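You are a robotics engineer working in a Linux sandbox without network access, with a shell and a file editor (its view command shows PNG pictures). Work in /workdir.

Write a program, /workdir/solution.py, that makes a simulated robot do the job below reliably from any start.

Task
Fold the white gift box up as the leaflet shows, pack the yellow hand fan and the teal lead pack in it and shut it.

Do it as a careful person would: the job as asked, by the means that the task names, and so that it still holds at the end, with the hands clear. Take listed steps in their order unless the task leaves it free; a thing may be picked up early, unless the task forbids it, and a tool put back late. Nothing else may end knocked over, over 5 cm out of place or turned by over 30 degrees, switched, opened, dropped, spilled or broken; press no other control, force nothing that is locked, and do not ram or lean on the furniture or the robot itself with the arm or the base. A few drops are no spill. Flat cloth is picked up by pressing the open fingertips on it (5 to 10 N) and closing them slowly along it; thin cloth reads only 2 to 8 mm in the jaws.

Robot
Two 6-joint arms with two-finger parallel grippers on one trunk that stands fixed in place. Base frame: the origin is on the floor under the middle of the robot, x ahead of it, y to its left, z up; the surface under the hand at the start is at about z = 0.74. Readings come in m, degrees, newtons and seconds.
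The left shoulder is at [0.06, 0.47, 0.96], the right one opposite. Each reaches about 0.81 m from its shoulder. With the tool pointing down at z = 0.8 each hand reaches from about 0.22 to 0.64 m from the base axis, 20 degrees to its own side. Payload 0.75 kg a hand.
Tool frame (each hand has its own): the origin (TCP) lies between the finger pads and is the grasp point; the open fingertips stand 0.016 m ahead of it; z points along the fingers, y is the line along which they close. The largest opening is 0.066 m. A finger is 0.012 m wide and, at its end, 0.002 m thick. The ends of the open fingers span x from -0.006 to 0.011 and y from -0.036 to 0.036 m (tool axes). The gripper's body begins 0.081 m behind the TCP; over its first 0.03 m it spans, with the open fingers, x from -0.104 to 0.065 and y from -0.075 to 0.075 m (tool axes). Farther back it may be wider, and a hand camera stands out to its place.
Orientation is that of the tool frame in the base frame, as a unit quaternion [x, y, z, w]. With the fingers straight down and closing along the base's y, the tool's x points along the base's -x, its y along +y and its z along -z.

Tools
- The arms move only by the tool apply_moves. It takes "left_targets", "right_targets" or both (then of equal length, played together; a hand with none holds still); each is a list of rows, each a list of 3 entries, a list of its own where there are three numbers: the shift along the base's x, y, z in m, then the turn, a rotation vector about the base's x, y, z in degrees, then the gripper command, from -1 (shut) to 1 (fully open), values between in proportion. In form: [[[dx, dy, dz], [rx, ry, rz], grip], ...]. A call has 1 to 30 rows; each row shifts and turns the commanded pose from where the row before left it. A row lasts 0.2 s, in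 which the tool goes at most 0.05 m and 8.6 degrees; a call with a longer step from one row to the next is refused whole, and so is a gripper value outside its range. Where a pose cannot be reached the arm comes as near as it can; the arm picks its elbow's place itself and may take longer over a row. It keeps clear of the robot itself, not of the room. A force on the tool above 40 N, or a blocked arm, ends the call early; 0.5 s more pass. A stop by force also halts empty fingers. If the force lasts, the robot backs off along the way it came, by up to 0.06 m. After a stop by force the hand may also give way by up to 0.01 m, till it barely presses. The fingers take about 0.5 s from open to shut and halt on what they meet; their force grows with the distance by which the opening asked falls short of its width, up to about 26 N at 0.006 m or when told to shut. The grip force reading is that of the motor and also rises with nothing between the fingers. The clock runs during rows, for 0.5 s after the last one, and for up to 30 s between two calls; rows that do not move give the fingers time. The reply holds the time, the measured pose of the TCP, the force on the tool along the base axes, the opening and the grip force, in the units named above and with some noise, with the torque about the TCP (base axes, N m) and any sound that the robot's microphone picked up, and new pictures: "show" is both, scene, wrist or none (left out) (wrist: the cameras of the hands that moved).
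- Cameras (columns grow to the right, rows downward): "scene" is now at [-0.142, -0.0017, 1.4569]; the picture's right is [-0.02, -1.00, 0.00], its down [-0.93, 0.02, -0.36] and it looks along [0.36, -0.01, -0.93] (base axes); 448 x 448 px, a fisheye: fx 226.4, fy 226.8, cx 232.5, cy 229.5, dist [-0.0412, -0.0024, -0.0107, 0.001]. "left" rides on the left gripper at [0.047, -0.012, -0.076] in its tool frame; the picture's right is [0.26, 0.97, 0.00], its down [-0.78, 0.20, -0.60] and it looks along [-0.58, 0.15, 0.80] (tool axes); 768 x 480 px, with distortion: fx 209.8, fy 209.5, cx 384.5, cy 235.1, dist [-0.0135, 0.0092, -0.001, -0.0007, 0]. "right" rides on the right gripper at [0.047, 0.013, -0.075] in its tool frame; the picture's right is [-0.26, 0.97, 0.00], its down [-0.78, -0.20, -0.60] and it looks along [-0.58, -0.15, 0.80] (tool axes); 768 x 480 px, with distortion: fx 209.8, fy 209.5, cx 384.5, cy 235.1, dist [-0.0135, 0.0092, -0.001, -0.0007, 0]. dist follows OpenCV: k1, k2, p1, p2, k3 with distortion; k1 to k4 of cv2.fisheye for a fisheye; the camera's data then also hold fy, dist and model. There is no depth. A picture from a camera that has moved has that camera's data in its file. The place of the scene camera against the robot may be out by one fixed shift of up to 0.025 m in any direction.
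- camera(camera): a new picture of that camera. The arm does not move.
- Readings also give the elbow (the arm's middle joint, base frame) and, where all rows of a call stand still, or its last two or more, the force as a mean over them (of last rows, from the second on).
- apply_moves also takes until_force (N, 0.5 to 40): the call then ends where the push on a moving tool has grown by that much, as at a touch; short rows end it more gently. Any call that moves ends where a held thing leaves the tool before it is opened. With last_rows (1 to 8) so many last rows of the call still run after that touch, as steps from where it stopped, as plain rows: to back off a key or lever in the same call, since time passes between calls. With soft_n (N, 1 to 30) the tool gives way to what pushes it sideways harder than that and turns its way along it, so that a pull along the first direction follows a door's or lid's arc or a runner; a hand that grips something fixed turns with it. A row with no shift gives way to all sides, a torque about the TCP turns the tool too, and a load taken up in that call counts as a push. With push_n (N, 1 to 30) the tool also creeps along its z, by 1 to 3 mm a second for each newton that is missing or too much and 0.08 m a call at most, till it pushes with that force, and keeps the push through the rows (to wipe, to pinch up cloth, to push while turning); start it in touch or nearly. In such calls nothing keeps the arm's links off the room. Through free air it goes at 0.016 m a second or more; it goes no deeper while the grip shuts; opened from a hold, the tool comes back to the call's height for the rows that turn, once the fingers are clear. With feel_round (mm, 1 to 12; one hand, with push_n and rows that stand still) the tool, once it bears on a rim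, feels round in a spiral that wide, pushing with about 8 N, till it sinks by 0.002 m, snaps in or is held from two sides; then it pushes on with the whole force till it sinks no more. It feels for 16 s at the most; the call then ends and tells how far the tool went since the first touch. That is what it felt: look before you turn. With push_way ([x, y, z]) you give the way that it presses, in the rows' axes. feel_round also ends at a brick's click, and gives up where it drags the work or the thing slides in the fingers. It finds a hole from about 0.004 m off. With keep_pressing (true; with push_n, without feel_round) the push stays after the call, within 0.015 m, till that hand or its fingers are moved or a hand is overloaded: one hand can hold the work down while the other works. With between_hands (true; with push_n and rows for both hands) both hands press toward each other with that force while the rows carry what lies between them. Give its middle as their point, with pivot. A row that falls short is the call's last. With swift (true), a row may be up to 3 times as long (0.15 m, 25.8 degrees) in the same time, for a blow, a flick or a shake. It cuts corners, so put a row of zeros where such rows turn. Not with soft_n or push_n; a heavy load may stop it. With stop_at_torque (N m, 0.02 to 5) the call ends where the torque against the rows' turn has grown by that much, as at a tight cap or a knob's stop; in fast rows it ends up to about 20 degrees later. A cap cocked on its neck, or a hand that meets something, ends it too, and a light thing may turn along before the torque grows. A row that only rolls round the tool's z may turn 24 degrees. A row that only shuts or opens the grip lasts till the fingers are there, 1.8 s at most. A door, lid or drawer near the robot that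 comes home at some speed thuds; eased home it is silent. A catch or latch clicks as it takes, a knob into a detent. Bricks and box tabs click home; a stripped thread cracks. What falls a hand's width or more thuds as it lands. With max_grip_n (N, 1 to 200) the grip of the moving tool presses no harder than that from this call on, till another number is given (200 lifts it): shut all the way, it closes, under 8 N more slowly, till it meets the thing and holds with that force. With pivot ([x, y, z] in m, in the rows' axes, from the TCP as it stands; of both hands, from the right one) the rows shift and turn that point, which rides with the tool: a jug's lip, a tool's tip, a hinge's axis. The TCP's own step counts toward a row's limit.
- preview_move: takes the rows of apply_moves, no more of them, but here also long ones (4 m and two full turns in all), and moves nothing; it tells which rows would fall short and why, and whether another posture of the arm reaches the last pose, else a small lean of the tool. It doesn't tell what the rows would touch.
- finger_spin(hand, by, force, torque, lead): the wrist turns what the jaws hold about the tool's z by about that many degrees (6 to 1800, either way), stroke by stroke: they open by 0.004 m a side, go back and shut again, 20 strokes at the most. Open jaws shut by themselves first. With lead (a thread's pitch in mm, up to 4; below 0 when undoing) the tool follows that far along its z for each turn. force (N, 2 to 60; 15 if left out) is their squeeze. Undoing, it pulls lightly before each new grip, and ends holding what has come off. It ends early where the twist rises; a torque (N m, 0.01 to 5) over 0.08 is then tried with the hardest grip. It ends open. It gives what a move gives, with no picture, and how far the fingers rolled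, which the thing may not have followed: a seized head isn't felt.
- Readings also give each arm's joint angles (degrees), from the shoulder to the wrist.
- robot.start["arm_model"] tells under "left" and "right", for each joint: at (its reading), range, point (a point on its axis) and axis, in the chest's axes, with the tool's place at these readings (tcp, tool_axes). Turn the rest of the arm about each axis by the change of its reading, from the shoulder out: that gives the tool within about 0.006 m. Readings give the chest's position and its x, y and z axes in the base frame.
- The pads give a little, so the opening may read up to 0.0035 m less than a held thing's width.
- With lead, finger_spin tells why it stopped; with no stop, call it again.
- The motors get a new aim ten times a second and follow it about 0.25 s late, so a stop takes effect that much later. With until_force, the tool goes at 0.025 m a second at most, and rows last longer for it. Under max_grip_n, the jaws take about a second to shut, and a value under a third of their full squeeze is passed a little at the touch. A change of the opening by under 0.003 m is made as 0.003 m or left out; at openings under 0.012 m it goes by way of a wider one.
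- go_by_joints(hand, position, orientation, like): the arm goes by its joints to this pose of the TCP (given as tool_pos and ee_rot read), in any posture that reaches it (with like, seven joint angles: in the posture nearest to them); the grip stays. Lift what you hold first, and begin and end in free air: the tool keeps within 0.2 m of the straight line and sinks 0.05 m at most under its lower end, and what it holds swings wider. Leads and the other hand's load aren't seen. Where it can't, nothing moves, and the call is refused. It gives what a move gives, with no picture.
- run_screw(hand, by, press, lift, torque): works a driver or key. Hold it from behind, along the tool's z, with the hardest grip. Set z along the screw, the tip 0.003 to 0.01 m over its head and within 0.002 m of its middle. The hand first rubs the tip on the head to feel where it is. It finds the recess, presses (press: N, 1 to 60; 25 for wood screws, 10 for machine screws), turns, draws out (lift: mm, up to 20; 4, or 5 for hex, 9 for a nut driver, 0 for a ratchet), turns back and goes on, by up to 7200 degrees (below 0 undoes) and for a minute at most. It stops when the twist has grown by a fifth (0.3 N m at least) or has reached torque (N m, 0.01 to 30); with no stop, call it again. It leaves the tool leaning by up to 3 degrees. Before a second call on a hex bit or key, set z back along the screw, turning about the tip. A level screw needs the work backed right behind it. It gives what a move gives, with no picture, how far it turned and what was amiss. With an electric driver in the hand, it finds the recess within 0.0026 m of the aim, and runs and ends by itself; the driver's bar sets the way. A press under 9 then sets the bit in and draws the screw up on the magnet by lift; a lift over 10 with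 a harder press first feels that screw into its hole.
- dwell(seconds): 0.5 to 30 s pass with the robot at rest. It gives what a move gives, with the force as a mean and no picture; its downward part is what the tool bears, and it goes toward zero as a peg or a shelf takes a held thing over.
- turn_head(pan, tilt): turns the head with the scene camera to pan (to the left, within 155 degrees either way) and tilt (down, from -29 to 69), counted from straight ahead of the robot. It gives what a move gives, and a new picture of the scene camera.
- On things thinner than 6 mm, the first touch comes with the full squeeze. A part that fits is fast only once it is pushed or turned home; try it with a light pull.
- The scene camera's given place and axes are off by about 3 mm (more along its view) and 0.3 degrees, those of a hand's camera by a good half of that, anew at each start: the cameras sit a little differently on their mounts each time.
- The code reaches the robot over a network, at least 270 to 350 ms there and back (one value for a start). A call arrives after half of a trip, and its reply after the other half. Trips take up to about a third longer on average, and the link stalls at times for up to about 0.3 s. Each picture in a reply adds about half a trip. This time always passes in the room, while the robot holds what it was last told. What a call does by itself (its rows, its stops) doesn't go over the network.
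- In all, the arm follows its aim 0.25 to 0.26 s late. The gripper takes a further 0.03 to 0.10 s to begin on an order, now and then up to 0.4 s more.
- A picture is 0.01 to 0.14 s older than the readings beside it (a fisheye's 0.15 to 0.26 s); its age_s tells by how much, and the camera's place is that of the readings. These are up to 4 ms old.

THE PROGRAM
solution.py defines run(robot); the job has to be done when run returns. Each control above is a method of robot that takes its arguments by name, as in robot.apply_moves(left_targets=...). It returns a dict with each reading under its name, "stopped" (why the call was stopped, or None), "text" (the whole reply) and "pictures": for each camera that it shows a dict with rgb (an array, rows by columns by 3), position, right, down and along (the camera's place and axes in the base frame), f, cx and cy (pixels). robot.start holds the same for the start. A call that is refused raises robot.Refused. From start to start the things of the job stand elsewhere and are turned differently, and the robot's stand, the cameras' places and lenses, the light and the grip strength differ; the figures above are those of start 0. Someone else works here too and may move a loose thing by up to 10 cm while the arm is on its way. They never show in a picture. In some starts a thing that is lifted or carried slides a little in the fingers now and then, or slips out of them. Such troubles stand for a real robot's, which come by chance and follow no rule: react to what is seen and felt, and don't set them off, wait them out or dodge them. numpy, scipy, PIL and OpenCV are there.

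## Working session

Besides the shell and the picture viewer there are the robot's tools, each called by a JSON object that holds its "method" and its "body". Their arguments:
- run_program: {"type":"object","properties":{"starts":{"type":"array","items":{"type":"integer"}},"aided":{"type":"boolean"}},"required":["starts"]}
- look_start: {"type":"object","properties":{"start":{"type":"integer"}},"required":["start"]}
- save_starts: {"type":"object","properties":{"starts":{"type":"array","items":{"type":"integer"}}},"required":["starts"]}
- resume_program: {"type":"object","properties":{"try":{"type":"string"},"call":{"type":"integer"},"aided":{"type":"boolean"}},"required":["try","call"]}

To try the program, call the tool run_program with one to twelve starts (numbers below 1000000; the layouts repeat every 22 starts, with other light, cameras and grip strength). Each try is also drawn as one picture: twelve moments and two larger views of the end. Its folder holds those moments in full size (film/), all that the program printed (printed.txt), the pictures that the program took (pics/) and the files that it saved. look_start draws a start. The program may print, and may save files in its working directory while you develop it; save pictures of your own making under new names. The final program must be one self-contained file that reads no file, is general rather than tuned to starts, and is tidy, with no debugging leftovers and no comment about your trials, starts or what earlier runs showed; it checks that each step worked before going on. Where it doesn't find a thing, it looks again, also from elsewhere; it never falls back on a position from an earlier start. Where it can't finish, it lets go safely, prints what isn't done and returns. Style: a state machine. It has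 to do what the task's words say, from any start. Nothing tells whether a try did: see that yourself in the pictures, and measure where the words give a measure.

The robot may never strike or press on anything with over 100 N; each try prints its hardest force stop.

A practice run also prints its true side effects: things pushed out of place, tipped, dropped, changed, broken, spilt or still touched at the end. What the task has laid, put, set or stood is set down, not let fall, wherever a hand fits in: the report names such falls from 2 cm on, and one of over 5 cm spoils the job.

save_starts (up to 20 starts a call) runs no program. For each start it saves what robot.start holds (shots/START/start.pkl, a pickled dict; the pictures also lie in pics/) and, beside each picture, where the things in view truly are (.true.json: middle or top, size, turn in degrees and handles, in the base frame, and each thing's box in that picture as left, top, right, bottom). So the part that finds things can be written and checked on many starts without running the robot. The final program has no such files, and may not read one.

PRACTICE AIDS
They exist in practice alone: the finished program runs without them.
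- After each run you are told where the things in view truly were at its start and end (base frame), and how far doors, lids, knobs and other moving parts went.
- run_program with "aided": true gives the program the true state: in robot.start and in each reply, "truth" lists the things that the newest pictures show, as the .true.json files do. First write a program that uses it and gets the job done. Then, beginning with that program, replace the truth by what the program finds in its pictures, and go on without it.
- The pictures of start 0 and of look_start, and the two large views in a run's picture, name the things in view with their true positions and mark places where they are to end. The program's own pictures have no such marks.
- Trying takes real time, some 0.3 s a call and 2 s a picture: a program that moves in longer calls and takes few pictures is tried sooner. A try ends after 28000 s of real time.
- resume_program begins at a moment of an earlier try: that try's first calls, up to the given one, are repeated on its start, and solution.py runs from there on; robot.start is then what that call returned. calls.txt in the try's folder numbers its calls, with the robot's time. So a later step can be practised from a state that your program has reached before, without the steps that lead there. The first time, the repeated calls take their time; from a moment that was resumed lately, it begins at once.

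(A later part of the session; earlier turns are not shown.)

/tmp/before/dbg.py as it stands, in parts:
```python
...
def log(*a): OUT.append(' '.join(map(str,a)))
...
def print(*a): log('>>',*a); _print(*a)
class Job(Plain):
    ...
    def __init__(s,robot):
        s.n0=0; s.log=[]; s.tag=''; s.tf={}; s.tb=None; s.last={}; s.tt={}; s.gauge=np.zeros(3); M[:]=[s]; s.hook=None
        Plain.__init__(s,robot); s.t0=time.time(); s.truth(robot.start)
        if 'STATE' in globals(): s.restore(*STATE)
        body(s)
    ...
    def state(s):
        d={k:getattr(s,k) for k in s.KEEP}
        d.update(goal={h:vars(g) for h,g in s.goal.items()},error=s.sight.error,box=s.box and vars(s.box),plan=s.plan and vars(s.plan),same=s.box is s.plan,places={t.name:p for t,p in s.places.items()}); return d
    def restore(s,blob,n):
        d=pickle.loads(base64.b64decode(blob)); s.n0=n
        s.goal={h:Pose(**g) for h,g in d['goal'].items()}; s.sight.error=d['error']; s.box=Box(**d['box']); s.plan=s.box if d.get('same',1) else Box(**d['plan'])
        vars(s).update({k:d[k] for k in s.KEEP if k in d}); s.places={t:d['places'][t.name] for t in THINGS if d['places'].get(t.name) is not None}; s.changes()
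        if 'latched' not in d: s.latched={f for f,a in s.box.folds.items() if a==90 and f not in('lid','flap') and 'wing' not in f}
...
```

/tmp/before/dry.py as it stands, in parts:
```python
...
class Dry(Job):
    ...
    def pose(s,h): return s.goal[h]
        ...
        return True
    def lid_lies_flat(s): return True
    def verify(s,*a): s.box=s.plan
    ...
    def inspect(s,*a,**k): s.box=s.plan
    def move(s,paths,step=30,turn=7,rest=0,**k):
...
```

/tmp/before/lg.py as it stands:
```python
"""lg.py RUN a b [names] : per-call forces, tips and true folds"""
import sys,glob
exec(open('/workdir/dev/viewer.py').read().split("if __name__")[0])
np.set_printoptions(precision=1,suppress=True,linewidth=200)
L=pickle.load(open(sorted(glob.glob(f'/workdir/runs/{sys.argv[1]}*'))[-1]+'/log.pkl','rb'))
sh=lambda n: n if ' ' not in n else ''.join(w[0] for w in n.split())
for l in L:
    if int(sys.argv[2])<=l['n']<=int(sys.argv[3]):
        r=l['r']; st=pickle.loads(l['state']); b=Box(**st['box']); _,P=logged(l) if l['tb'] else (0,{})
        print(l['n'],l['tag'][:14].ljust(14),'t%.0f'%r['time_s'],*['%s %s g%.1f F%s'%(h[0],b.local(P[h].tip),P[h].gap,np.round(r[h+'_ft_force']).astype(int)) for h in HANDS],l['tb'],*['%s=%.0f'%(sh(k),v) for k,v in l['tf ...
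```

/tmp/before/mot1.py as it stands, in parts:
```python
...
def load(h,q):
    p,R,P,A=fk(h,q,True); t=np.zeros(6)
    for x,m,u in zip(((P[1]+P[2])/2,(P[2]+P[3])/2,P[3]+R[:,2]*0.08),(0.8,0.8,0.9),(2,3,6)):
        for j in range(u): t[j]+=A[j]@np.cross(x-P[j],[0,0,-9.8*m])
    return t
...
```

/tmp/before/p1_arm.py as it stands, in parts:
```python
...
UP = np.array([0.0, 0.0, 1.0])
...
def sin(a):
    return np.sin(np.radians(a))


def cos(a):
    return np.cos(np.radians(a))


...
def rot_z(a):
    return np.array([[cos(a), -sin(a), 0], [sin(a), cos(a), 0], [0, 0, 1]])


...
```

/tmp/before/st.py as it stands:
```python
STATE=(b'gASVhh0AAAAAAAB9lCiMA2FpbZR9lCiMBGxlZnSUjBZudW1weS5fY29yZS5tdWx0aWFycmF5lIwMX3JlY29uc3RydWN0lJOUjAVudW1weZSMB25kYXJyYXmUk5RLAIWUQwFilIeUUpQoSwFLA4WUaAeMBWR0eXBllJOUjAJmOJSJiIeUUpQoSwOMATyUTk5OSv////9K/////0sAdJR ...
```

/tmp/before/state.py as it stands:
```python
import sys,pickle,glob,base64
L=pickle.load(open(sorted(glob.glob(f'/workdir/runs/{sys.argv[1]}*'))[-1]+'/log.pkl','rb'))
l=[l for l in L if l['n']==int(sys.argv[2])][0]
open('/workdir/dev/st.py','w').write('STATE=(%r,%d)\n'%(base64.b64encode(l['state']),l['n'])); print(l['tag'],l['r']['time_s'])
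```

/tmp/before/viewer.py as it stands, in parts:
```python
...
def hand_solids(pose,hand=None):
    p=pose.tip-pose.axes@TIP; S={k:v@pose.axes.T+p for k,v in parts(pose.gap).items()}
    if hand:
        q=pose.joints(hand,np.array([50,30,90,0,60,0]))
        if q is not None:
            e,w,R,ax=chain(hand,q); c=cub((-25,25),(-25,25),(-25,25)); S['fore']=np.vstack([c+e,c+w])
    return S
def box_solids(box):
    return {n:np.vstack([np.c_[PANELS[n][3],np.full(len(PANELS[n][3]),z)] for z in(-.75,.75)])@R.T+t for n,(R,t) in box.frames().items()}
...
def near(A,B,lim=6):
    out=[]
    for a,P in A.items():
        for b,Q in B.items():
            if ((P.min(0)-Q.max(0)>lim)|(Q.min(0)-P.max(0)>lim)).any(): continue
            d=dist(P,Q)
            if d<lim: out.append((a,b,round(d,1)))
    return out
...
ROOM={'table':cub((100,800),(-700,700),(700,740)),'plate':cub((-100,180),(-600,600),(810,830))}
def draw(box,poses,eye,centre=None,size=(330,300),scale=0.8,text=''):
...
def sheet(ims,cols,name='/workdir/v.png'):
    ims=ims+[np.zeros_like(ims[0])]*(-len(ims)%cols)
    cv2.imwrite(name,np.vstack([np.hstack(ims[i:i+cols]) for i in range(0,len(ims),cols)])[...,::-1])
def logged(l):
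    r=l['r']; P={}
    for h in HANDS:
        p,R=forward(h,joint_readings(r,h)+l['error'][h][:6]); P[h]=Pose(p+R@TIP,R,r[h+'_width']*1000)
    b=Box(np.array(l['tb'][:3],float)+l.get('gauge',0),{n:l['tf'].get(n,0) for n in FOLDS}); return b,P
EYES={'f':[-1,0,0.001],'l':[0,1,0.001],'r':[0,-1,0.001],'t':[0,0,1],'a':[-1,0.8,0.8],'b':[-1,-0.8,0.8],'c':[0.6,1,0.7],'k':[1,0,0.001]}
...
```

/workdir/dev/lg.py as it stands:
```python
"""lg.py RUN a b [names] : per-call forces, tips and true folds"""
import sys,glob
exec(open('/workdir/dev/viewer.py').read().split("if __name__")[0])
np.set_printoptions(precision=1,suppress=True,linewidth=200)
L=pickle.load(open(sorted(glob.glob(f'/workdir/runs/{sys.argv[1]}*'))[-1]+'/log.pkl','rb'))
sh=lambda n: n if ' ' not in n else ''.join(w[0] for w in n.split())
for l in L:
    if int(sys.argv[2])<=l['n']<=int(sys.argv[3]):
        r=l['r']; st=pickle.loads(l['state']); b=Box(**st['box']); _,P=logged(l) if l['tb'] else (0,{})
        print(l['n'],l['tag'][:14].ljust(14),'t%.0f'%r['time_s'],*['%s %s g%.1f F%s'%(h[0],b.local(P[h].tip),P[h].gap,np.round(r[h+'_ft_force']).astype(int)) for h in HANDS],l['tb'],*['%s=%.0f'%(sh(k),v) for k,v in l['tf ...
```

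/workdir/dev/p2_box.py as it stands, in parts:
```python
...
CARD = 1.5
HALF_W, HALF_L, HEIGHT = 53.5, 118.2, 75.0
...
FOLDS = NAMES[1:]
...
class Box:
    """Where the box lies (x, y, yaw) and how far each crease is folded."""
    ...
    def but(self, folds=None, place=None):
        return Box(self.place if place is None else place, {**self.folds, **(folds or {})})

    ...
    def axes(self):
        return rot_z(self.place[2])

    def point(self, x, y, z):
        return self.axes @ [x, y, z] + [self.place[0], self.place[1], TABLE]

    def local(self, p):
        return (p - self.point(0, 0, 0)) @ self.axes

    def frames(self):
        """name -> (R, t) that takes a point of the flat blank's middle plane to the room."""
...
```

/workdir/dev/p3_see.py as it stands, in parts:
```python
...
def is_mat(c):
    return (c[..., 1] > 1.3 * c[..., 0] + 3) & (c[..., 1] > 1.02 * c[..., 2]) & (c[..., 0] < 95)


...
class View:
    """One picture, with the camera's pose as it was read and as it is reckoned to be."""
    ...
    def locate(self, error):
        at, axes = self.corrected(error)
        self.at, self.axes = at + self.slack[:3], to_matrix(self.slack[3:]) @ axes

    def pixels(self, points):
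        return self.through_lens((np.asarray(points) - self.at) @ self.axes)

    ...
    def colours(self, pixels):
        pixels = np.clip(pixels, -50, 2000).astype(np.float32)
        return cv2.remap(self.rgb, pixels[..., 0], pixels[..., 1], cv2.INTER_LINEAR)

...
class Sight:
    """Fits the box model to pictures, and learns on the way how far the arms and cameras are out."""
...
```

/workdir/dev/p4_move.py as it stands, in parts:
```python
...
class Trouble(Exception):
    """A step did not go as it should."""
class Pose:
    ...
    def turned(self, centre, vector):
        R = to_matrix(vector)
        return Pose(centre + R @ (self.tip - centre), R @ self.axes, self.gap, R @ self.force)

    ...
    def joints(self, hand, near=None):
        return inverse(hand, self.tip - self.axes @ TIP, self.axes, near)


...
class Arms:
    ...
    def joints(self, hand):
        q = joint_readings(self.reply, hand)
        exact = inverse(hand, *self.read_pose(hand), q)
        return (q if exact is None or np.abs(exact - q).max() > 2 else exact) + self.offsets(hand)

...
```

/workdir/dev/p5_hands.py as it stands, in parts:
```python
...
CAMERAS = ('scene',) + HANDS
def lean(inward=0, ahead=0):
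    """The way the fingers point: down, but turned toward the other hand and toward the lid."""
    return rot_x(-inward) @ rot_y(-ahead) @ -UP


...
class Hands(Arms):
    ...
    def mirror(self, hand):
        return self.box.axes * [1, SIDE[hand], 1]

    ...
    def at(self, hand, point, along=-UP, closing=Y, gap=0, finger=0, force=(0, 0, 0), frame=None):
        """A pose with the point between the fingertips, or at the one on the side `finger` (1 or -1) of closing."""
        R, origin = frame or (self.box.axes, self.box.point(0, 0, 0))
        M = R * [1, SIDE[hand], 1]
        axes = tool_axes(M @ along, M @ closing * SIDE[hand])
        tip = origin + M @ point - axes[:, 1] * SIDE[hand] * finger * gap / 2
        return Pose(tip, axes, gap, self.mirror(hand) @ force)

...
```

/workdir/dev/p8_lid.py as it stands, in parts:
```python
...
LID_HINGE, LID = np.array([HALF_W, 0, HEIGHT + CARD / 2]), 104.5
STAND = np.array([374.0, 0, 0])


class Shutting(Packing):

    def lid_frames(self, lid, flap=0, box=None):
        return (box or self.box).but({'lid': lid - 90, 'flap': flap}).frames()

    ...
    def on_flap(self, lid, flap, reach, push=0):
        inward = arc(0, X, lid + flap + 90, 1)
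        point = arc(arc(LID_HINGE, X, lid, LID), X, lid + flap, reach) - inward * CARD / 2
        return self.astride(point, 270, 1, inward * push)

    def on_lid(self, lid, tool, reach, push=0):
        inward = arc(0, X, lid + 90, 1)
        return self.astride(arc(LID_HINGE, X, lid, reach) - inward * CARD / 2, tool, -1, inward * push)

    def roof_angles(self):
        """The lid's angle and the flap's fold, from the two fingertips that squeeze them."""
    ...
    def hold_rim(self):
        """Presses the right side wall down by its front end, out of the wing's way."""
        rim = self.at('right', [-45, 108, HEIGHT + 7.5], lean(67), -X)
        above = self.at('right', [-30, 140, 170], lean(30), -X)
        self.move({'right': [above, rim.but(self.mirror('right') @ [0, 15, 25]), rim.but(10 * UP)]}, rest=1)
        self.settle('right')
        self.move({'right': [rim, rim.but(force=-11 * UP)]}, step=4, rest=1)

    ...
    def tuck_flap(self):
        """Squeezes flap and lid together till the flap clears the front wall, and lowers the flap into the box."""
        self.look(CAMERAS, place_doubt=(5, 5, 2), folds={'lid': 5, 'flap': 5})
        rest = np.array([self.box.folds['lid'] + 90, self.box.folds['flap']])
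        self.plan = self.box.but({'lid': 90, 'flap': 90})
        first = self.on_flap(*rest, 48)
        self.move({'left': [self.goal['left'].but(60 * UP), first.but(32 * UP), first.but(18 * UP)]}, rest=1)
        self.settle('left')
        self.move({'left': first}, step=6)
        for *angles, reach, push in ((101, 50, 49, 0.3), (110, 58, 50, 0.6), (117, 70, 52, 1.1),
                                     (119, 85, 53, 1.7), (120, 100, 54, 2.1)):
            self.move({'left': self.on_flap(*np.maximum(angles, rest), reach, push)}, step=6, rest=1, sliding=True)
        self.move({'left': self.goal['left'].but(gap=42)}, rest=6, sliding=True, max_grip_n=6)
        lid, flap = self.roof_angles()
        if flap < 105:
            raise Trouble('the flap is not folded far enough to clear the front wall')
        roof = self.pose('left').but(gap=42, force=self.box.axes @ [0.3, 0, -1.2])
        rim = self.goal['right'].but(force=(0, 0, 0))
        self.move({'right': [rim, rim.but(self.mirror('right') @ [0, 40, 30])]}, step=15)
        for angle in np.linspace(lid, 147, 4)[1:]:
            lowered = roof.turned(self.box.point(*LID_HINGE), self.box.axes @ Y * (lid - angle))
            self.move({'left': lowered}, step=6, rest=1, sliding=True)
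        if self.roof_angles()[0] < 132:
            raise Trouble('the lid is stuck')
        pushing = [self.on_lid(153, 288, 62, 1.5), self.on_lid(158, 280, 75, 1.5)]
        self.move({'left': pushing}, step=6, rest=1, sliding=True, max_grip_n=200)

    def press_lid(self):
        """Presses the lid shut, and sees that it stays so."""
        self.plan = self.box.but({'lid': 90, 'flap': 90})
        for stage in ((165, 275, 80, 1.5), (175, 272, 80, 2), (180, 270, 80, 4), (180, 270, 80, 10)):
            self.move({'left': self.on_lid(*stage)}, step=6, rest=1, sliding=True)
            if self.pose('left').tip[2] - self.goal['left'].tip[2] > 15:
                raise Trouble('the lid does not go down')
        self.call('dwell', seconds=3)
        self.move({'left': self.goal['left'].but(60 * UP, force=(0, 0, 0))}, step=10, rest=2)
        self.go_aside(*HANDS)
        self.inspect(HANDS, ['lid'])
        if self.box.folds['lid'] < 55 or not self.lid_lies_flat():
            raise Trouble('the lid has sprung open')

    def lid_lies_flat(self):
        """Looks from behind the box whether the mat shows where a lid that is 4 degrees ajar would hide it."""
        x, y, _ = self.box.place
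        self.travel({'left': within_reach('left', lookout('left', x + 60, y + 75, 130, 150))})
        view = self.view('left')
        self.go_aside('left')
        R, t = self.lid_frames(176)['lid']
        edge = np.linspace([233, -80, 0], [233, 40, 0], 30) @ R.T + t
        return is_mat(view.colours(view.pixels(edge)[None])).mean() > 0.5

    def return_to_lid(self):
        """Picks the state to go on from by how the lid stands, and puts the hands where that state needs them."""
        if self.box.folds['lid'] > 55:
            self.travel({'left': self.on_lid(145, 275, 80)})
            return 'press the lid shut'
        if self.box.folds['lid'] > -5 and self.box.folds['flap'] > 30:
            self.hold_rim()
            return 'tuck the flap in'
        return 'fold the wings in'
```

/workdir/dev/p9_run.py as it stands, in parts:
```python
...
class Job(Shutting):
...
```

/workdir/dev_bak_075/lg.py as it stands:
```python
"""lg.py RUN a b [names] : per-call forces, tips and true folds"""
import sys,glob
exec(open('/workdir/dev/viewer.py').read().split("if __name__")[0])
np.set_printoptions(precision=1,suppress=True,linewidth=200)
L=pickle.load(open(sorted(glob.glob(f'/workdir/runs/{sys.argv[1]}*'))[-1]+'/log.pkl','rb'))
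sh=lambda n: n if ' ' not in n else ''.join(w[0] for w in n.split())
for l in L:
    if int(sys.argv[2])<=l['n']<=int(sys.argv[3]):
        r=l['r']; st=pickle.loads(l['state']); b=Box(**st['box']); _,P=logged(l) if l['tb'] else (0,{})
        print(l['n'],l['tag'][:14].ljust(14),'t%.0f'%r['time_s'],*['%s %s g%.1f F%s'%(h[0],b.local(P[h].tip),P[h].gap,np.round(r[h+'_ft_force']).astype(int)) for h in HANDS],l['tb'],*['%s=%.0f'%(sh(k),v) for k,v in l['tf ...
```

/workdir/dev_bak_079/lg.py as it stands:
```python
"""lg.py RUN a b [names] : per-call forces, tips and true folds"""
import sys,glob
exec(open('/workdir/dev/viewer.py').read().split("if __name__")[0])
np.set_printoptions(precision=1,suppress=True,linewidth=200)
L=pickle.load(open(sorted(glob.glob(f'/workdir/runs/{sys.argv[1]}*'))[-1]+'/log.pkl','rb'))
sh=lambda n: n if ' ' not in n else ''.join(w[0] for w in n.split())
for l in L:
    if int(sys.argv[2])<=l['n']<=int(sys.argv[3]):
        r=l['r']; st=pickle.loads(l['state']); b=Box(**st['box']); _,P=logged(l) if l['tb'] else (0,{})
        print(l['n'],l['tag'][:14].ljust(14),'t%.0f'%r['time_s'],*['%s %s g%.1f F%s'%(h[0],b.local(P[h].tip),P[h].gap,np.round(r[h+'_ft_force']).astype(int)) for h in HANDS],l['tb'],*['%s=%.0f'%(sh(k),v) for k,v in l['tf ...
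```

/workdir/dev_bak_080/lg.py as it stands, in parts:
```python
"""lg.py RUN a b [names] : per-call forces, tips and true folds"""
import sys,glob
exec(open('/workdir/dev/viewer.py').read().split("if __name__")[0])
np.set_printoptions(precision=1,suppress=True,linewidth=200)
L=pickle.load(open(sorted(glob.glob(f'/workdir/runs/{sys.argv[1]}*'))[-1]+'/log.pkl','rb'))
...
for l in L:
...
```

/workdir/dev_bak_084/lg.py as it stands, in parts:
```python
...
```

```bash
cd /workdir; cat > dev/t21.py <<'E'
import sys,os
exec(open('/workdir/dev/dry.py').read().split("if __name__=='__main__':\n    a=sys")[0])
np.set_printoptions(precision=0,suppress=True,linewidth=200)
m=Dry((374,0,0))
def stop(m,pitch,head,y,gap,flip,dx=0):
    along=rot_z(-head)@np.array([0,-cos(pitch),-sin(pitch)])   # left-hand frame: toward -y (inward) and -x
    p=m.at('right',[HALF_W+CARD/2+dx,y,gap*cos(pitch)+2],along,UP*flip,gap,flip)
    return p
ims=[]
for pitch,head in((30,20),(30,28),(35,20),(35,28),(35,34),(40,28)):
  for flip in(1,-1):
    m.box=Box((374,0,0),{n:90. for n in FOLDS}|{'lid':6,'flap':48}); B=box_solids(m.box)
    for dx in range(0,40):
        S=hand_solids(stop(m,pitch,head,15,66,flip,dx),'right')
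        if not near(S,B,0.3): break
    B2=box_solids(m.box.but({'lid':32}))
    for d2 in range(0,40):
        if not near(hand_solids(stop(m,pitch,head,15,66,flip,d2),'right'),B2,0.3): break
    hits=near(S,B,12)+near(S,ROOM,14); p0=stop(m,pitch,head,15,66,flip,dx)
    if (pitch,head)==(35,28): ims+=[draw(m.box,{'right':p0,'left':m.on_flap(110,58,50)},EYES[e],size=(300,300),scale=.7) for e in 'trk']
    out=[]
    for bx,by,yaw in((374,0,0),(390,10,3),(415,0,-3)):
        m.box=Box((bx,by,yaw),m.box.folds)
        q=stop(m,pitch,head,15,66,flip,dx).joints('right')
        out.append(None if q is None else q.round())
    print(pitch,head,flip,'dx',dx,d2,*out,'\n    ',hits)
m.box=Box((374,0,0),m.box.folds)
print('rim',m.at('right', [-45, 108, HEIGHT + 7.5], lean(67), -X).joints('right'))
sheet(ims,3)
E
python3 dev/t21.py; grep -n "WORK =" dev/p*.py
```

```text
30 20 1 dx 14 10 [ 30.  58.  70.  71.  64. 148.] [ 30.  65.  57.  67.  69. 155.] [ 28.  63.  61.  69.  65. 154.] 
     [('f-1', 'back', 4.7), ('f-1', 'lid', 0.8), ('rail', 'lid', 8.3), ('d405', 'right wing', 11.6), ('f+1', 'table', 0.3), ('rail', 'table', 12.6)]
30 20 -1 dx 27 18 [ 30.  61.  64.  69.  66. -28.] [ 30.  69.  48.  65.  72. -21.] [ 27.  66.  53.  67.  68. -22.] 
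     [('cam', 'back', 5.5), ('cam', 'lid', 0.9), ('cam', 'right back ear', 6.1), ('cam', 'right wing', 0.5), ('cam', 'right outer', 3.1), ('cam', 'right top', 4.2), ('cam', 'right inner', 7.8), ('f-1', 'table', 0.3), ('rail', 'table', 12.6)]
30 28 1 dx 8 8 [ 30.  63.  61.  65.  72. 151.] [ 31.  71.  44.  62.  78. 158.] [ 28.  68.  49.  64.  74. 157.] 
     [('f-1', 'back', 1.1), ('f-1', 'lid', 1.1), ('rail', 'lid', 12.0), ('f+1', 'table', 0.3), ('rail', 'table', 12.6)]
30 28 -1 dx 7 7 [ 30.  64.  59.  65.  73. -28.] [ 31.  72.  41.  62.  79. -20.] [ 28.  69.  47.  64.  75. -22.] 
     [('f+1', 'back', 1.2), ('f+1', 'lid', 1.4), ('cam', 'back', 5.3), ('cam', 'lid', 0.6), ('cam', 'right back ear', 6.1), ('cam', 'right wing', 0.3), ('cam', 'right outer', 3.1), ('cam', 'right top', 4.3), ('cam', 'right inner', 7.9), ('f-1', 'table', 0.3), ('rail', 'table', 12.6)]
35 20 1 dx 16 11 [ 31.  57.  70.  66.  62. 153.] [ 31.  63.  56.  61.  67. 159.] [ 29.  61.  60.  64.  64. 158.] 
     [('f-1', 'back', 5.7), ('f-1', 'lid', 1.1), ('rail', 'lid', 7.9), ('d405', 'lid', 8.8), ('d405', 'right wing', 8.4), ('f+1', 'table', 0.4)]
35 20 -1 dx 31 19 [ 30.  60.  63.  63.  64. -24.] [ 30.  68.  46.  60.  71. -17.] [ 28.  66.  52.  61.  66. -18.] 
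     [('cam', 'back', 7.7), ('cam', 'lid', 1.0), ('cam', 'right back ear', 8.7), ('cam', 'right wing', 1.9), ('cam', 'right outer', 5.9), ('cam', 'right top', 7.7), ('cam', 'right inner', 10.5), ('f-1', 'table', 0.4)]
35 28 1 dx 9 9 [ 31.  61.  61.  61.  70. 154.] [ 31.  69.  45.  57.  77. 161.] [ 29.  66.  50.  59.  72. 160.] 
     [('f-1', 'back', 1.2), ('f-1', 'lid', 1.1), ('rail', 'lid', 9.7), ('f+1', 'table', 0.4)]
35 28 -1 dx 15 7 [ 31.  63.  57.  60.  71. -24.] [ 31.  73.  37.  57.  79. -16.] [ 28.  69.  44.  58.  74. -17.] 
     [('f+1', 'back', 8.6), ('f+1', 'lid', 8.6), ('cam', 'back', 9.4), ('cam', 'lid', 1.0), ('cam', 'right back ear', 10.3), ('cam', 'right wing', 0.7), ('cam', 'right outer', 7.3), ('cam', 'right top', 8.6), ('cam', 'right inner', 11.9), ('f-1', 'table', 0.4)]
35 34 1 dx 7 7 [ 31.  65.  52.  57.  77. 156.] [ 31.  77.  29.  55.  86. 164.] [ 29.  73.  37.  56.  81. 163.] 
     [('f-1', 'back', 1.0), ('f-1', 'lid', 1.0), ('f+1', 'table', 0.4)]
35 34 -1 dx 6 6 [ 31.  66.  50.  57.  77. -23.] [ 32.  80.  22.  55.  88. -13.] [ 29.  74.  33.  56.  82. -16.] 
     [('f+1', 'back', 0.4), ('f+1', 'lid', 1.3), ('cam', 'back', 10.9), ('cam', 'lid', 2.7), ('cam', 'right back ear', 11.8), ('cam', 'right wing', 2.5), ('cam', 'right outer', 9.0), ('cam', 'right top', 10.4), ('f-1', 'table', 0.4)]
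40 28 1 dx 11 10 [ 32.  60.  61.  55.  68. 158.] [ 32.  68.  44.  52.  75. 163.] [ 30.  65.  49.  54.  71. 163.] 
     [('f-1', 'back', 2.0), ('f-1', 'lid', 0.5), ('rail', 'lid', 8.0), ('d405', 'lid', 9.7), ('d405', 'right wing', 9.4), ('f+1', 'table', 0.5)]
40 28 -1 dx 19 8 [ 31.  62.  55.  54.  70. -20.] [ 32.  72.  35.  51.  78. -13.] [ 29.  69.  42.  53.  74. -14.] 
     [('f+1', 'back', 11.6), ('f+1', 'lid', 11.6), ('cam', 'back', 11.7), ('cam', 'lid', 0.7), ('cam', 'right wing', 1.7), ('cam', 'right outer', 10.2), ('cam', 'right top', 11.8), ('f-1', 'table', 0.5)]
rim [ 31.  31. 128. 111.  58.  21.]
dev/p6_job.py:9:WORK = np.array([398.0, 0, 0])          # where the front wall clears the robot's trunk
```

View /workdir/v.png

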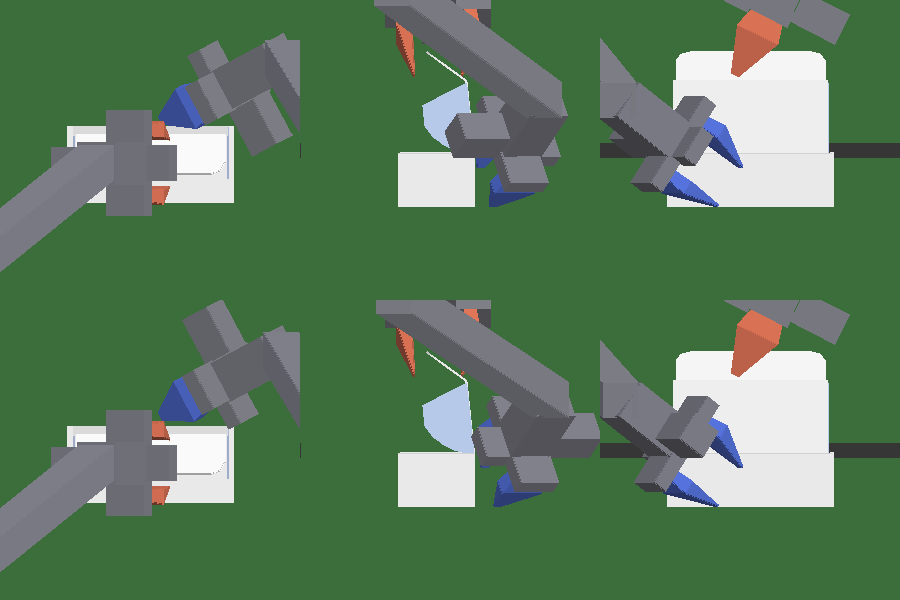

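```bash
cd /workdir; cat > dev/q8.py <<'E'
"""where the right fingertip is on the rim during the tuck"""
import sys,glob
exec(open('/workdir/dev/viewer.py').read().split("if __name__")[0])
np.set_printoptions(precision=1,suppress=True,linewidth=200)
A=[]
for d in sorted(glob.glob('/workdir/runs/0[789]*_start*')):
    try: L=pickle.load(open(d+'/log.pkl','rb')); T=open(d+'/dbg.txt').read().split('\n')
    except Exception: continue
    a=[int(t.split()[-2]) for t in T if t.startswith('== tuck')]
    if not a: continue
    S=[l for l in L if a[0]<l['n'] and l['tb'] and l['tf'].get('flap',0)>107]
    if not S: continue
    b,P=logged(S[0]); bb=Box(**pickle.loads(S[0]['state'])['box'])
    A.append([*b.local(P['right'].tip),*bb.local(P['right'].tip),S[0]['tf']['right wing'],S[0]['tf']['right outer'],S[0]['tf']['right inner'],S[0]['tb'][3]])
A=np.array(A,float); print(len(A)); 
for q in(0,10,50,90,100): print(q,np.percentile(A,q,axis=0))
E
python3 dev/q8.py
```

```text
61
0 [ -54.3 -145.6   77.6  -53.4 -146.6   77.6   88.    89.6   82.6    0. ]
10 [ -51.7 -109.6   77.8  -48.9 -109.7   77.8   90.8   89.6   83.7    0. ]
50 [ -49.1 -107.7   79.1  -46.5 -108.2   79.1   94.3   89.7   85.4    0. ]
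90 [ -45.9 -106.4   81.   -43.8 -106.5   81.    97.4   89.7   86.5    0. ]
100 [ -44.5 -103.9  114.2  -41.  -105.6  114.2  103.2   90.2   90.8    1. ]
```

```bash
cd /workdir; ls runs | grep -E "^07[678]"; sed -n '/== tuck the flap in/,$p' runs/076_start42/dbg.txt | sed 's/fan=([^)]*)//; s/pack=([^)]*)//' | cut -c1-150 | head -40; n=$(grep -m1 "== tuck" runs/076_start42/dbg.txt | awk '{print $(NF-1)}'); python3 dev/lg.py 076_start42 $((n+10)) $((n+22)) lid flap back rw
```

```text
076_start38
076_start39
076_start40
076_start41
076_start42
076_start43
077_start42
078_start42
== tuck the flap in 297 t699
  look(320) 300 t699 [379.   0.  -1.] err [-2.9 -0.2 -1.2] lid=8/9 flap=51/46 lw=90/93 rw=90/91
#301 tuck_flap l e[-1  1 -5] | 
#302 settle<tuck_flap l e[ 1 -1  3] | 
#303 tuck_flap l e[ 0  1 -4] | flap=49 lid=11
#304 tuck_flap l e[-1  1 -1] | lid=14
#305 tuck_flap l e[-1  1 -3] | lid=26
#306 tuck_flap l e[ 0  3 -2] | flap=52 lid=36
#307 tuck_flap l e[ 2  4 -5] | flap=77 lid=38
#308 tuck_flap l e[ 4  6 -4] | back=89 flap=97 lid=41
#309 tuck_flap l e[ 6  6 -6] | flap=117
  . roof 126 125
#310 tuck_flap l e[4 2 5] | flap=119
#311 tuck_flap l e[ 9  2 10] | flap=122
#312 tuck_flap l e[13  2 16] | flap=126
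  . roof 128 130
>> Trouble in "tuck the flap in": the lid is stuck.
#315 back_off<regroup l e[-2  1  0] r e[-1 -2  2] | box=(385,6,2.0,0)  flap=116 lid=36  ri=86 rw=93
#316 back_off<regroup l e[-2  1 -3] r e[ 2 -2  1] | back=91 flap=79 lid=25 rw=91
#317 travel<back_off | flap=74
  insp(377+9947 262+9399 528+15897*) 321 t737 [382.   3.   2.] err [ 0.2 -0.9  0.1] lid=13/12 flap=66/74 lw=95/93 rw=89/91
== return to the lid 321 t737
#322 hold_rim<return_to_ r e[1 0 0] | lid=12
#323 hold_rim<return_to_ r e[-4  2 -5] |  
== tuck the flap in 323 t749
  look(372) 326 t749 [379.   2.   2.] err [-1.3 -1.1 -1.1] lid=13/12 flap=68/74 lw=95/93 rw=89/91
#327 tuck_flap l e[ 0  1 -3] | box=(383,7,3.0,0)
#328 tuck_flap l e[ 0  0 -1] | 
#329 tuck_flap l e[-2  0 -1] | 
#330 tuck_flap l e[0 1 0] |  lid=16
#331 tuck_flap l e[ 1  3 -1] | flap=76 lid=23 
#332 tuck_flap l e[ 2  3 -4] | flap=92 lid=26
#333 tuck_flap l e[ 7  9 -7] | flap=111
#334 tuck_flap l e[10  8 -6] | flap=127 lid=30
  . roof 123 128
#335 tuck_flap l e[1 1 2] | flap=125 lid=37
#336 tuck_flap l e[6 2 5] | flap=129
#337 tuck_flap l e[11  3 12] | flap=132
  . roof 131 133
>> Trouble in "tuck the flap in": the lid is stuck.
307 tuck_flap      t716 l [-10.7 -18.3 144.5] g65.9 F[ 1 -2  4] r [ -45.4 -107.5   77.9] g0.0 F[ 1  2 17] (385, 4, 0.0, 0) back=90 lid=38 rw=91 flap=77
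308 tuck_flap      t717 l [ -3.2 -16.1 130.7] g65.9 F[-4  1  4] r [ -45.4 -107.5   77.9] g0.0 F[ 1  1 16] (385, 4, 0.0, 0) back=89 lid=41 rw=92 flap=97
309 tuck_flap      t721 l [ -1.7 -16.3 128.8] g40.6 F[-4  2  3] r [ -45.7 -107.6   77.8] g0.0 F[ 0  1 17] (385, 4, 0.0, 0) back=88 lid=40 rw=91 flap=117
310 tuck_flap      t723 l [ -3.6 -13.8 126.3] g40.6 F[ 6 -8  1] r [ -45.7 -107.6   77.8] g0.0 F[ 0  1 17] (385, 4, 0.0, 0) back=88 lid=41 rw=91 flap=119
311 tuck_flap      t724 l [ -4.1 -13.9 123.5] g41.0 F[ 8 -9  3] r [ -45.7 -107.6   77.8] g0.0 F[ 0  1 18] (385, 4, 0.0, 0) back=88 lid=41 rw=91 flap=122
312 tuck_flap      t726 l [ -4.2 -13.5 120.5] g41.3 F[10 -9  4] r [ -45.7 -107.6   77.8] g0.0 F[ 0  2 18] (385, 4, 0.0, 0) back=88 lid=41 rw=91 flap=126
313 jump<recover   t727 l [ -5.4 -13.7 121.4] g40.6 F[ 6 -8 -3] r [ -45.7 -107.6   77.8] g0.0 F[ 0  0 17] (385, 4, 0.0, 0) back=90 lid=40 rw=92 flap=126
314 jump<recover   t728 l [ -5.6 -12.9 122.8] g40.2 F[ 5 -6 -1] r [ -46.  -106.9   78.3] g0.0 F[-4 -2  3] (385, 4, 0.0, 0) back=90 lid=40 rw=93 flap=126
315 back_off<regro t729 l [ -7.5 -11.6 122.7] g56.6 F[ 6 -8  0] r [ -46.5 -105.    80.3] g16.0 F[-5 -2  4] (385, 6, 2.0, 0) back=89 lid=36 rw=93 flap=116
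316 back_off<regro t731 l [-29.4  15.8 168.9] g56.2 F[ 6 -6 -3] r [ -40.6 -159.4  103.8] g16.0 F[ 4  3 -6] (385, 7, 2.0, 0) back=91 lid=25 rw=91 flap=79
317 travel<back_of t735 l [  2.2 200.2 193.3] g65.9 F[ 3 -3 -3] r [  14.7 -200.   196.6] g65.9 F[-8 -5 -2] (385, 7, 2.0, 0) back=91 lid=25 rw=91 flap=74
318 settle<travel  t737 l [  3.3 200.7 194.5] g65.9 F[ 0  0 -3] r [  14.9 -199.7  196.3] g65.9 F[-4 -4 -1] (385, 7, 2.0, 0) back=91 lid=25 rw=91 flap=74
319 regroup        t737 l [  3.3 200.7 194.5] g65.9 F[ 0  0 -3] r [  14.9 -199.7  196.3] g65.9 F[-4 -4 -1] (385, 7, 2.0, 0) back=91 lid=25 rw=91 flap=74
```

```bash
cd /workdir; cp -r dev dev_bak_085; cat > dev/t21.py <<'E'
import sys,os
exec(open('/workdir/dev/dry.py').read().split("if __name__=='__main__':\n    a=sys")[0])
np.set_printoptions(precision=1,suppress=True,linewidth=200)
m=Dry((374,0,0)); ims=[]
for L,y,z in((67,108,7.5),(55,109,7),(45,109,6.3)):
    m.box=Box((374,0,0),{n:90. for n in FOLDS}|{'lid':6,'flap':48,'right wing':92})
    p=m.at('right',[-48,y,HEIGHT+z],lean(L),-X); S=hand_solids(p,'right'); print(L,p.joints('right'),[m.box.local(p.tip+s*6*p.axes[:,0]) for s in(1,-1)])
    W={}
    for lid,flap in((55,0),(75,20),(95,50),(108,75),(116,98),(122,113),(130,113),(138,113),(147,113),(147,108)):
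        for a,b,d in near(S,box_solids(m.box.but({'lid':lid-90,'flap':flap})),25):
            if b in('lid','flap','right wing') or a[0]!='f': W[a+'/'+b]=min(W.get(a+'/'+b,(99,)),(d,lid,flap))
    for l in [m.on_flap(96,48,48).but(32*UP),m.on_flap(110,58,50),m.on_flap(120,100,54),m.on_flap(120,100,54).turned(m.box.point(*LID_HINGE),-27*Y)]:
        for a,b,d in near(hand_solids(l,'left'),S,60): W['L'+a+'/'+b]=min((d,),W.get('L'+a+'/'+b,(99,)))
    print('   ',W)
    ims+=[draw(m.box.but({'lid':48,'flap':113}),{'right':p,'left':l},EYES['f'],size=(300,300),scale=.9,centre=m.box.point(0,-100,140))]
sheet(ims,3)
E
python3 dev/t21.py
```

```text
67 [ 31.4  31.3 128.2 111.7  57.7  20.7] [array([ -48. , -105.7,   88. ]), array([ -48. , -110.3,   77. ])]
    {'f+1/right wing': (0.1, 130, 113), 'f-1/right wing': (2.2, 138, 113), 'f+1/flap': (0.0, 147, 108), 'f-1/flap': (0.6, 147, 108)}
55 [ 34.5  24.8 126.8 101.3  43.5  34.8] [array([ -48. , -105.6,   86.9]), array([ -48. , -112.4,   77.1])]
    {'f+1/right wing': (0.0, 130, 113), 'f-1/right wing': (2.9, 138, 113), 'f+1/flap': (0.0, 147, 108), 'f-1/flap': (0.5, 147, 108), 'f+1/lid': (20.7, 147, 108)}
45 [ 37.8  21.3 123.6  84.8  34.1  53.9] [array([ -48. , -104.8,   85.5]), array([ -48. , -113.2,   77.1])]
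    {'f+1/right wing': (0.0, 130, 113), 'f-1/right wing': (2.8, 138, 113), 'cam/flap': (24.9, 108, 75), 'f+1/flap': (0.0, 147, 108), 'f-1/flap': (0.2, 147, 108), 'f+1/lid': (13.9, 147, 108), 'f-1/lid': (22.5, 147, 108)}
```

View /workdir/v.png

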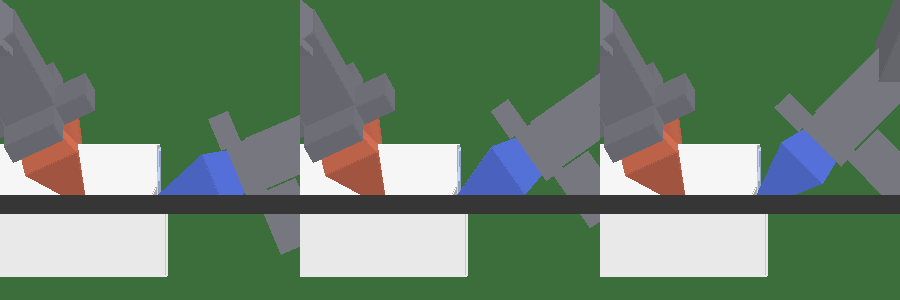

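```bash
cd /workdir; python3 - <<'E'
p='dev/p8_lid.py'; s=open(p).read()
s=s.replace('''        """Presses the right side wall down by its front end, out of the wing's way."""
        rim = self.at('right', [-45, 108, HEIGHT + 7.5], lean(67), -X)
''','''        """Presses the right side wall down by its front end, with fingers so steep that the wing slides past them."""
        rim = self.at('right', [-45, 109, HEIGHT + 6.5], lean(45), -X)
''')
old=s[s.index("        roof = self.pose('left').but(gap=42"):s.index("    def press_lid")]
new='''        self.lower_roof(lid)
        pushing = [self.on_lid(153, 288, 62, 1.5), self.on_lid(158, 280, 75, 1.5)]
        self.move({'left': pushing}, step=6, rest=1, sliding=True, max_grip_n=200)

    def lower_roof(self, lid):
        """Lowers the squeezed lid and flap. The rim is held till the flap is in, or till the wing catches there."""
        roof = self.pose('left').but(gap=42, force=self.box.axes @ [0.3, 0, -1.2])
        hinge, axis = self.box.point(*LID_HINGE), self.box.axes @ Y
        stages = [roof.turned(hinge, axis * (lid - angle)) for angle in np.linspace(lid, 148, 6)[1:]]
        for stage in stages:
            self.move({'left': stage}, step=6, rest=1, sliding=True)
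            if self.pose('left').tip[2] - stage.tip[2] > 8:
                break
        rim = self.goal['right'].but(force=(0, 0, 0))
        self.move({'right': [rim, rim.but(self.mirror('right') @ [0, 40, 30])]}, step=15)
        self.move({'left': stages[-1]}, step=3, turn=3, rest=1, sliding=True)
        if self.roof_angles()[0] < 132:
            raise Trouble('the lid is stuck')

'''
s=s.replace(old,new)
s=s.replace('''            raise Trouble('the lid has sprung open')''','''            self.box, self.plan = self.box.but(SHUT), self.box.but(UNTUCKED)
            raise Trouble('the lid has sprung open')''')
s=s.replace("self.box.but({'lid': 90, 'flap': 90})","self.box.but(SHUT)")
s=s.replace("STAND = np.array([374.0, 0, 0])\n","STAND = np.array([374.0, 0, 0])\nSHUT = {'lid': 90, 'flap': 90}\nUNTUCKED = {'lid': 38, 'flap': 50}      # how the lid springs back if it was pressed with the flap outside\n")
open(p,'w').write(s)
E
cat > dev/t22.py <<'E'
import sys,os,glob,json
exec(open('/workdir/dev/dry.py').read().split("class Dry")[0])
np.set_printoptions(precision=1,suppress=True,linewidth=200)
for run in sys.argv[1:]:
    L=pickle.load(open(f'/workdir/runs/{run}/log.pkl','rb'))
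    for i,l in enumerate(L):
        if 'take_stock' in l['tag']+'x' or 'regroup' in l['tag']:
            if l['control']=='camera' and 'right' in l['r']['pictures'] and L[i-2]['control']=='camera':
                m=Job.__new__(Job); m.sight=Sight(); m.sight.error=l['error']; st=pickle.loads(L[i-3]['state']); m.latched=st['latched']
                V={}
                for k in L[i-2:i+1]:
                    c=list(k['r']['pictures'])[0]; V[c]=View(c,k['r']); V[c].locate(m.sight.error[c])
                m.view=lambda c:V[c]; b=Box(**st['box']); m.box,m.plan=b.but(SHUT),b.but(UNTUCKED)
                m.inspect(CAMERAS,['lid','flap'],trust=0)
                print(run,l['n'],'lid %.0f/%.0f flap %.0f/%.0f'%(m.box.folds['lid'],l['tf']['lid'],m.box.folds['flap'],l['tf']['flap']),m.box.place-l['gauge']-l['tb'][:3])
E
grep -l "sprung" runs/*/dbg.txt; python3 dev/t22.py 085_start99 085_start100 085_start102 075_start22 079_start45 079_start47
```

```text
runs/079_start45/dbg.txt
runs/079_start47/dbg.txt
runs/085_start100/dbg.txt
runs/085_start102/dbg.txt
runs/085_start99/dbg.txt
085_start99 364 lid 40/38 flap 56/49 [-0.6  0.6 -0.1]
085_start100 363 lid 39/38 flap 65/54 [0.8 1.1 0. ]
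085_start100 384 lid 41/39 flap 53/54 [0.8 0.4 0. ]
085_start100 406 lid 41/39 flap 46/54 [ 0.8  0.6 -0. ]
085_start102 346 lid 40/38 flap 56/55 [-1.3 -0.3  0.5]
079_start45 347 lid 99/92 flap 99/88 [-0.9 -1.7  0.1]
079_start47 116 lid 27/10 flap 120/-0 [ 2.8 -2.4  1.7]
079_start47 153 lid -7/-8 flap 107/1 [ 0.3 -0.4  0.7]
079_start47 418 lid 49/92 flap 50/88 [ 0.  -0.5  0.1]
```

```bash
cd /workdir; cat > dev/t23.py <<'E'
import sys,os,glob,json
exec(open('/workdir/dev/dry.py').read().split("class Dry")[0])
np.set_printoptions(precision=1,suppress=True,linewidth=200)
for d in sorted(glob.glob('/workdir/runs/08[015]*')):
    try: L=pickle.load(open(d+'/log.pkl','rb'))
    except Exception: continue
    for i,l in enumerate(L):
        if 'lid_lies' in l['tag'] and l['control']=='camera':
            v=View('left',l['r']); v.locate(l['error']['left']); b=Box(**pickle.loads(l['state'])['box']); out=[]
            for a in(176,170,165,160,155):
                R,t=b.but({'lid':a-90}).frames()['lid']; edge=np.linspace([233,-80,0],[233,40,0],30)@R.T+t
                out.append(is_mat(v.colours(v.pixels(edge)[None])).mean())
            print(d[-12:],'%.0f'%l['tf']['lid'],l['tb'][0],np.array(out))
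E
python3 dev/t23.py
```

```text
/080_start60 92 388 [1. 1. 1. 1. 1.]
/080_start61 91 380 [1. 1. 1. 1. 1.]
/080_start62 92 376 [1. 1. 1. 1. 1.]
/080_start63 91 379 [1. 1. 1. 1. 0.]
/080_start65 92 380 [1. 1. 1. 1. 1.]
/080_start67 91 392 [1. 1. 1. 1. 1.]
/081_start68 91 387 [1. 1. 1. 1. 1.]
/081_start70 92 379 [1.  1.  1.  1.  0.1]
/081_start71 91 375 [1. 1. 1. 1. 0.]
/081_start72 91 365 [1.  1.  1.  1.  0.9]
/081_start73 92 381 [1. 1. 1. 1. 1.]
/081_start78 91 375 [1. 1. 1. 1. 0.]
085_start100 38 386 [0.5 0.4 0.4 0.3 0.3]
085_start100 39 386 [0.4 0.3 0.3 0.3 0.2]
085_start100 39 386 [0.4 0.3 0.3 0.3 0.3]
085_start100 39 387 [0.3 0.4 0.3 0.2 0.2]
085_start101 91 377 [1. 1. 1. 1. 1.]
085_start102 92 413 [1. 1. 1. 1. 1.]
085_start103 92 374 [1. 1. 1. 1. 0.]
/085_start92 91 384 [1.  1.  1.  1.  0.1]
/085_start93 91 372 [1. 1. 1. 1. 0.]
/085_start94 92 376 [1. 1. 1. 1. 1.]
/085_start95 92 389 [1. 1. 1. 1. 1.]
/085_start96 92 376 [1. 1. 1. 1. 0.]
/085_start97 92 387 [1. 1. 1. 1. 1.]
/085_start98 92 387 [1.  1.  1.  1.  0.8]
/085_start99 92 406 [1. 1. 1. 1. 1.]
```

```bash
cd /workdir; python3 - <<'E'
p='dev/p8_lid.py'; s=open(p).read()
s=s.replace("not self.lid_lies_flat():","not self.lid_is_past(176):")
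s=s.replace('''    def lid_lies_flat(self):
        """Looks from behind the box whether the mat shows where a lid that is 4 degrees ajar would hide it."""''','''    def lid_is_past(self, angle):
        """Looks from behind the box whether the mat shows where the lid would hide it at this angle."""''')
s=s.replace("self.lid_frames(176)['lid']","self.lid_frames(angle)['lid']")
s=s.replace("[None])).mean() > 0.5","[None])).mean() > 0.85")
s=s.replace('''        if self.box.folds['lid'] > 55:
            self.travel''','''        if self.box.folds['lid'] > 55 or self.box.folds['lid'] > 25 and self.lid_is_past(165):
            self.travel''')
open(p,'w').write(s)
p='dev/dry.py'; s=open(p).read(); s=s.replace("def lid_lies_flat(s)","def lid_is_past(s,a)"); open(p,'w').write(s)
open('dev/state.py','w').write('''import sys,pickle,glob,base64
S={}
for run,n in zip(sys.argv[1].split(','),sys.argv[2].split(',')):
    L=pickle.load(open(sorted(glob.glob(f'/workdir/runs/{run}*'))[-1]+'/log.pkl','rb'))
    l=[l for l in L if l['n']==int(n)][0]; S[l['r']['time_s']]=(base64.b64encode(l['state']),l['n']); print(l['tag'],l['r']['time_s'])
open('/workdir/dev/st.py','w').write('STATE=%r\\n'%S)
''')
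p='dev/dbg.py'; s=open(p).read(); s=s.replace("s.restore(*STATE)","s.restore(*STATE[min(STATE,key=lambda t:abs(t-robot.start['time_s']))])"); open(p,'w').write(s)
E
echo "def body(m): begin('swing the lid over')" > dev/b9.py
grep -h "== swing" runs/085_start{99,100,102}/dbg.txt; dev/dall 0 "swing,tuck,press"; sed -n '/def tuck_flap/,/def press_lid/p' dev/p8_lid.py
```

```text
== swing the lid over 316 t726
== swing the lid over 309 t694
== swing the lid over 291 t656
0 (365, -142, -29)
  240 travel<press_lid {lf-1/flap: 0.0}
    def tuck_flap(self):
        """Squeezes flap and lid together till the flap clears the front wall, and lowers the flap into the box."""
        self.look(CAMERAS, place_doubt=(5, 5, 2), folds={'lid': 5, 'flap': 5})
        rest = np.array([self.box.folds['lid'] + 90, self.box.folds['flap']])
        self.plan = self.box.but(SHUT)
        first = self.on_flap(*rest, 48)
        self.move({'left': [self.goal['left'].but(60 * UP), first.but(32 * UP), first.but(18 * UP)]}, rest=1)
        self.settle('left')
        self.move({'left': first}, step=6)
        for *angles, reach, push in ((101, 50, 49, 0.3), (110, 58, 50, 0.6), (117, 70, 52, 1.1),
                                     (119, 85, 53, 1.7), (120, 100, 54, 2.1)):
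            self.move({'left': self.on_flap(*np.maximum(angles, rest), reach, push)}, step=6, rest=1, sliding=True)
        self.move({'left': self.goal['left'].but(gap=42)}, rest=6, sliding=True, max_grip_n=6)
        lid, flap = self.roof_angles()
        if flap < 105:
            raise Trouble('the flap is not folded far enough to clear the front wall')
        self.lower_roof(lid)
        pushing = [self.on_lid(153, 288, 62, 1.5), self.on_lid(158, 280, 75, 1.5)]
        self.move({'left': pushing}, step=6, rest=1, sliding=True, max_grip_n=200)

    def lower_roof(self, lid):
        """Lowers the squeezed lid and flap. The rim is held till the flap is in, or till the wing catches there."""
        roof = self.pose('left').but(gap=42, force=self.box.axes @ [0.3, 0, -1.2])
        hinge, axis = self.box.point(*LID_HINGE), self.box.axes @ Y
        stages = [roof.turned(hinge, axis * (lid - angle)) for angle in np.linspace(lid, 148, 6)[1:]]
        for stage in stages:
            self.move({'left': stage}, step=6, rest=1, sliding=True)
            if self.pose('left').tip[2] - stage.tip[2] > 8:
                break
        rim = self.goal['right'].but(force=(0, 0, 0))
        self.move({'right': [rim, rim.but(self.mirror('right') @ [0, 40, 30])]}, step=15)
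        self.move({'left': stages[-1]}, step=3, turn=3, rest=1, sliding=True)
        if self.roof_angles()[0] < 132:
            raise Trouble('the lid is stuck')

    def press_lid(self):
```

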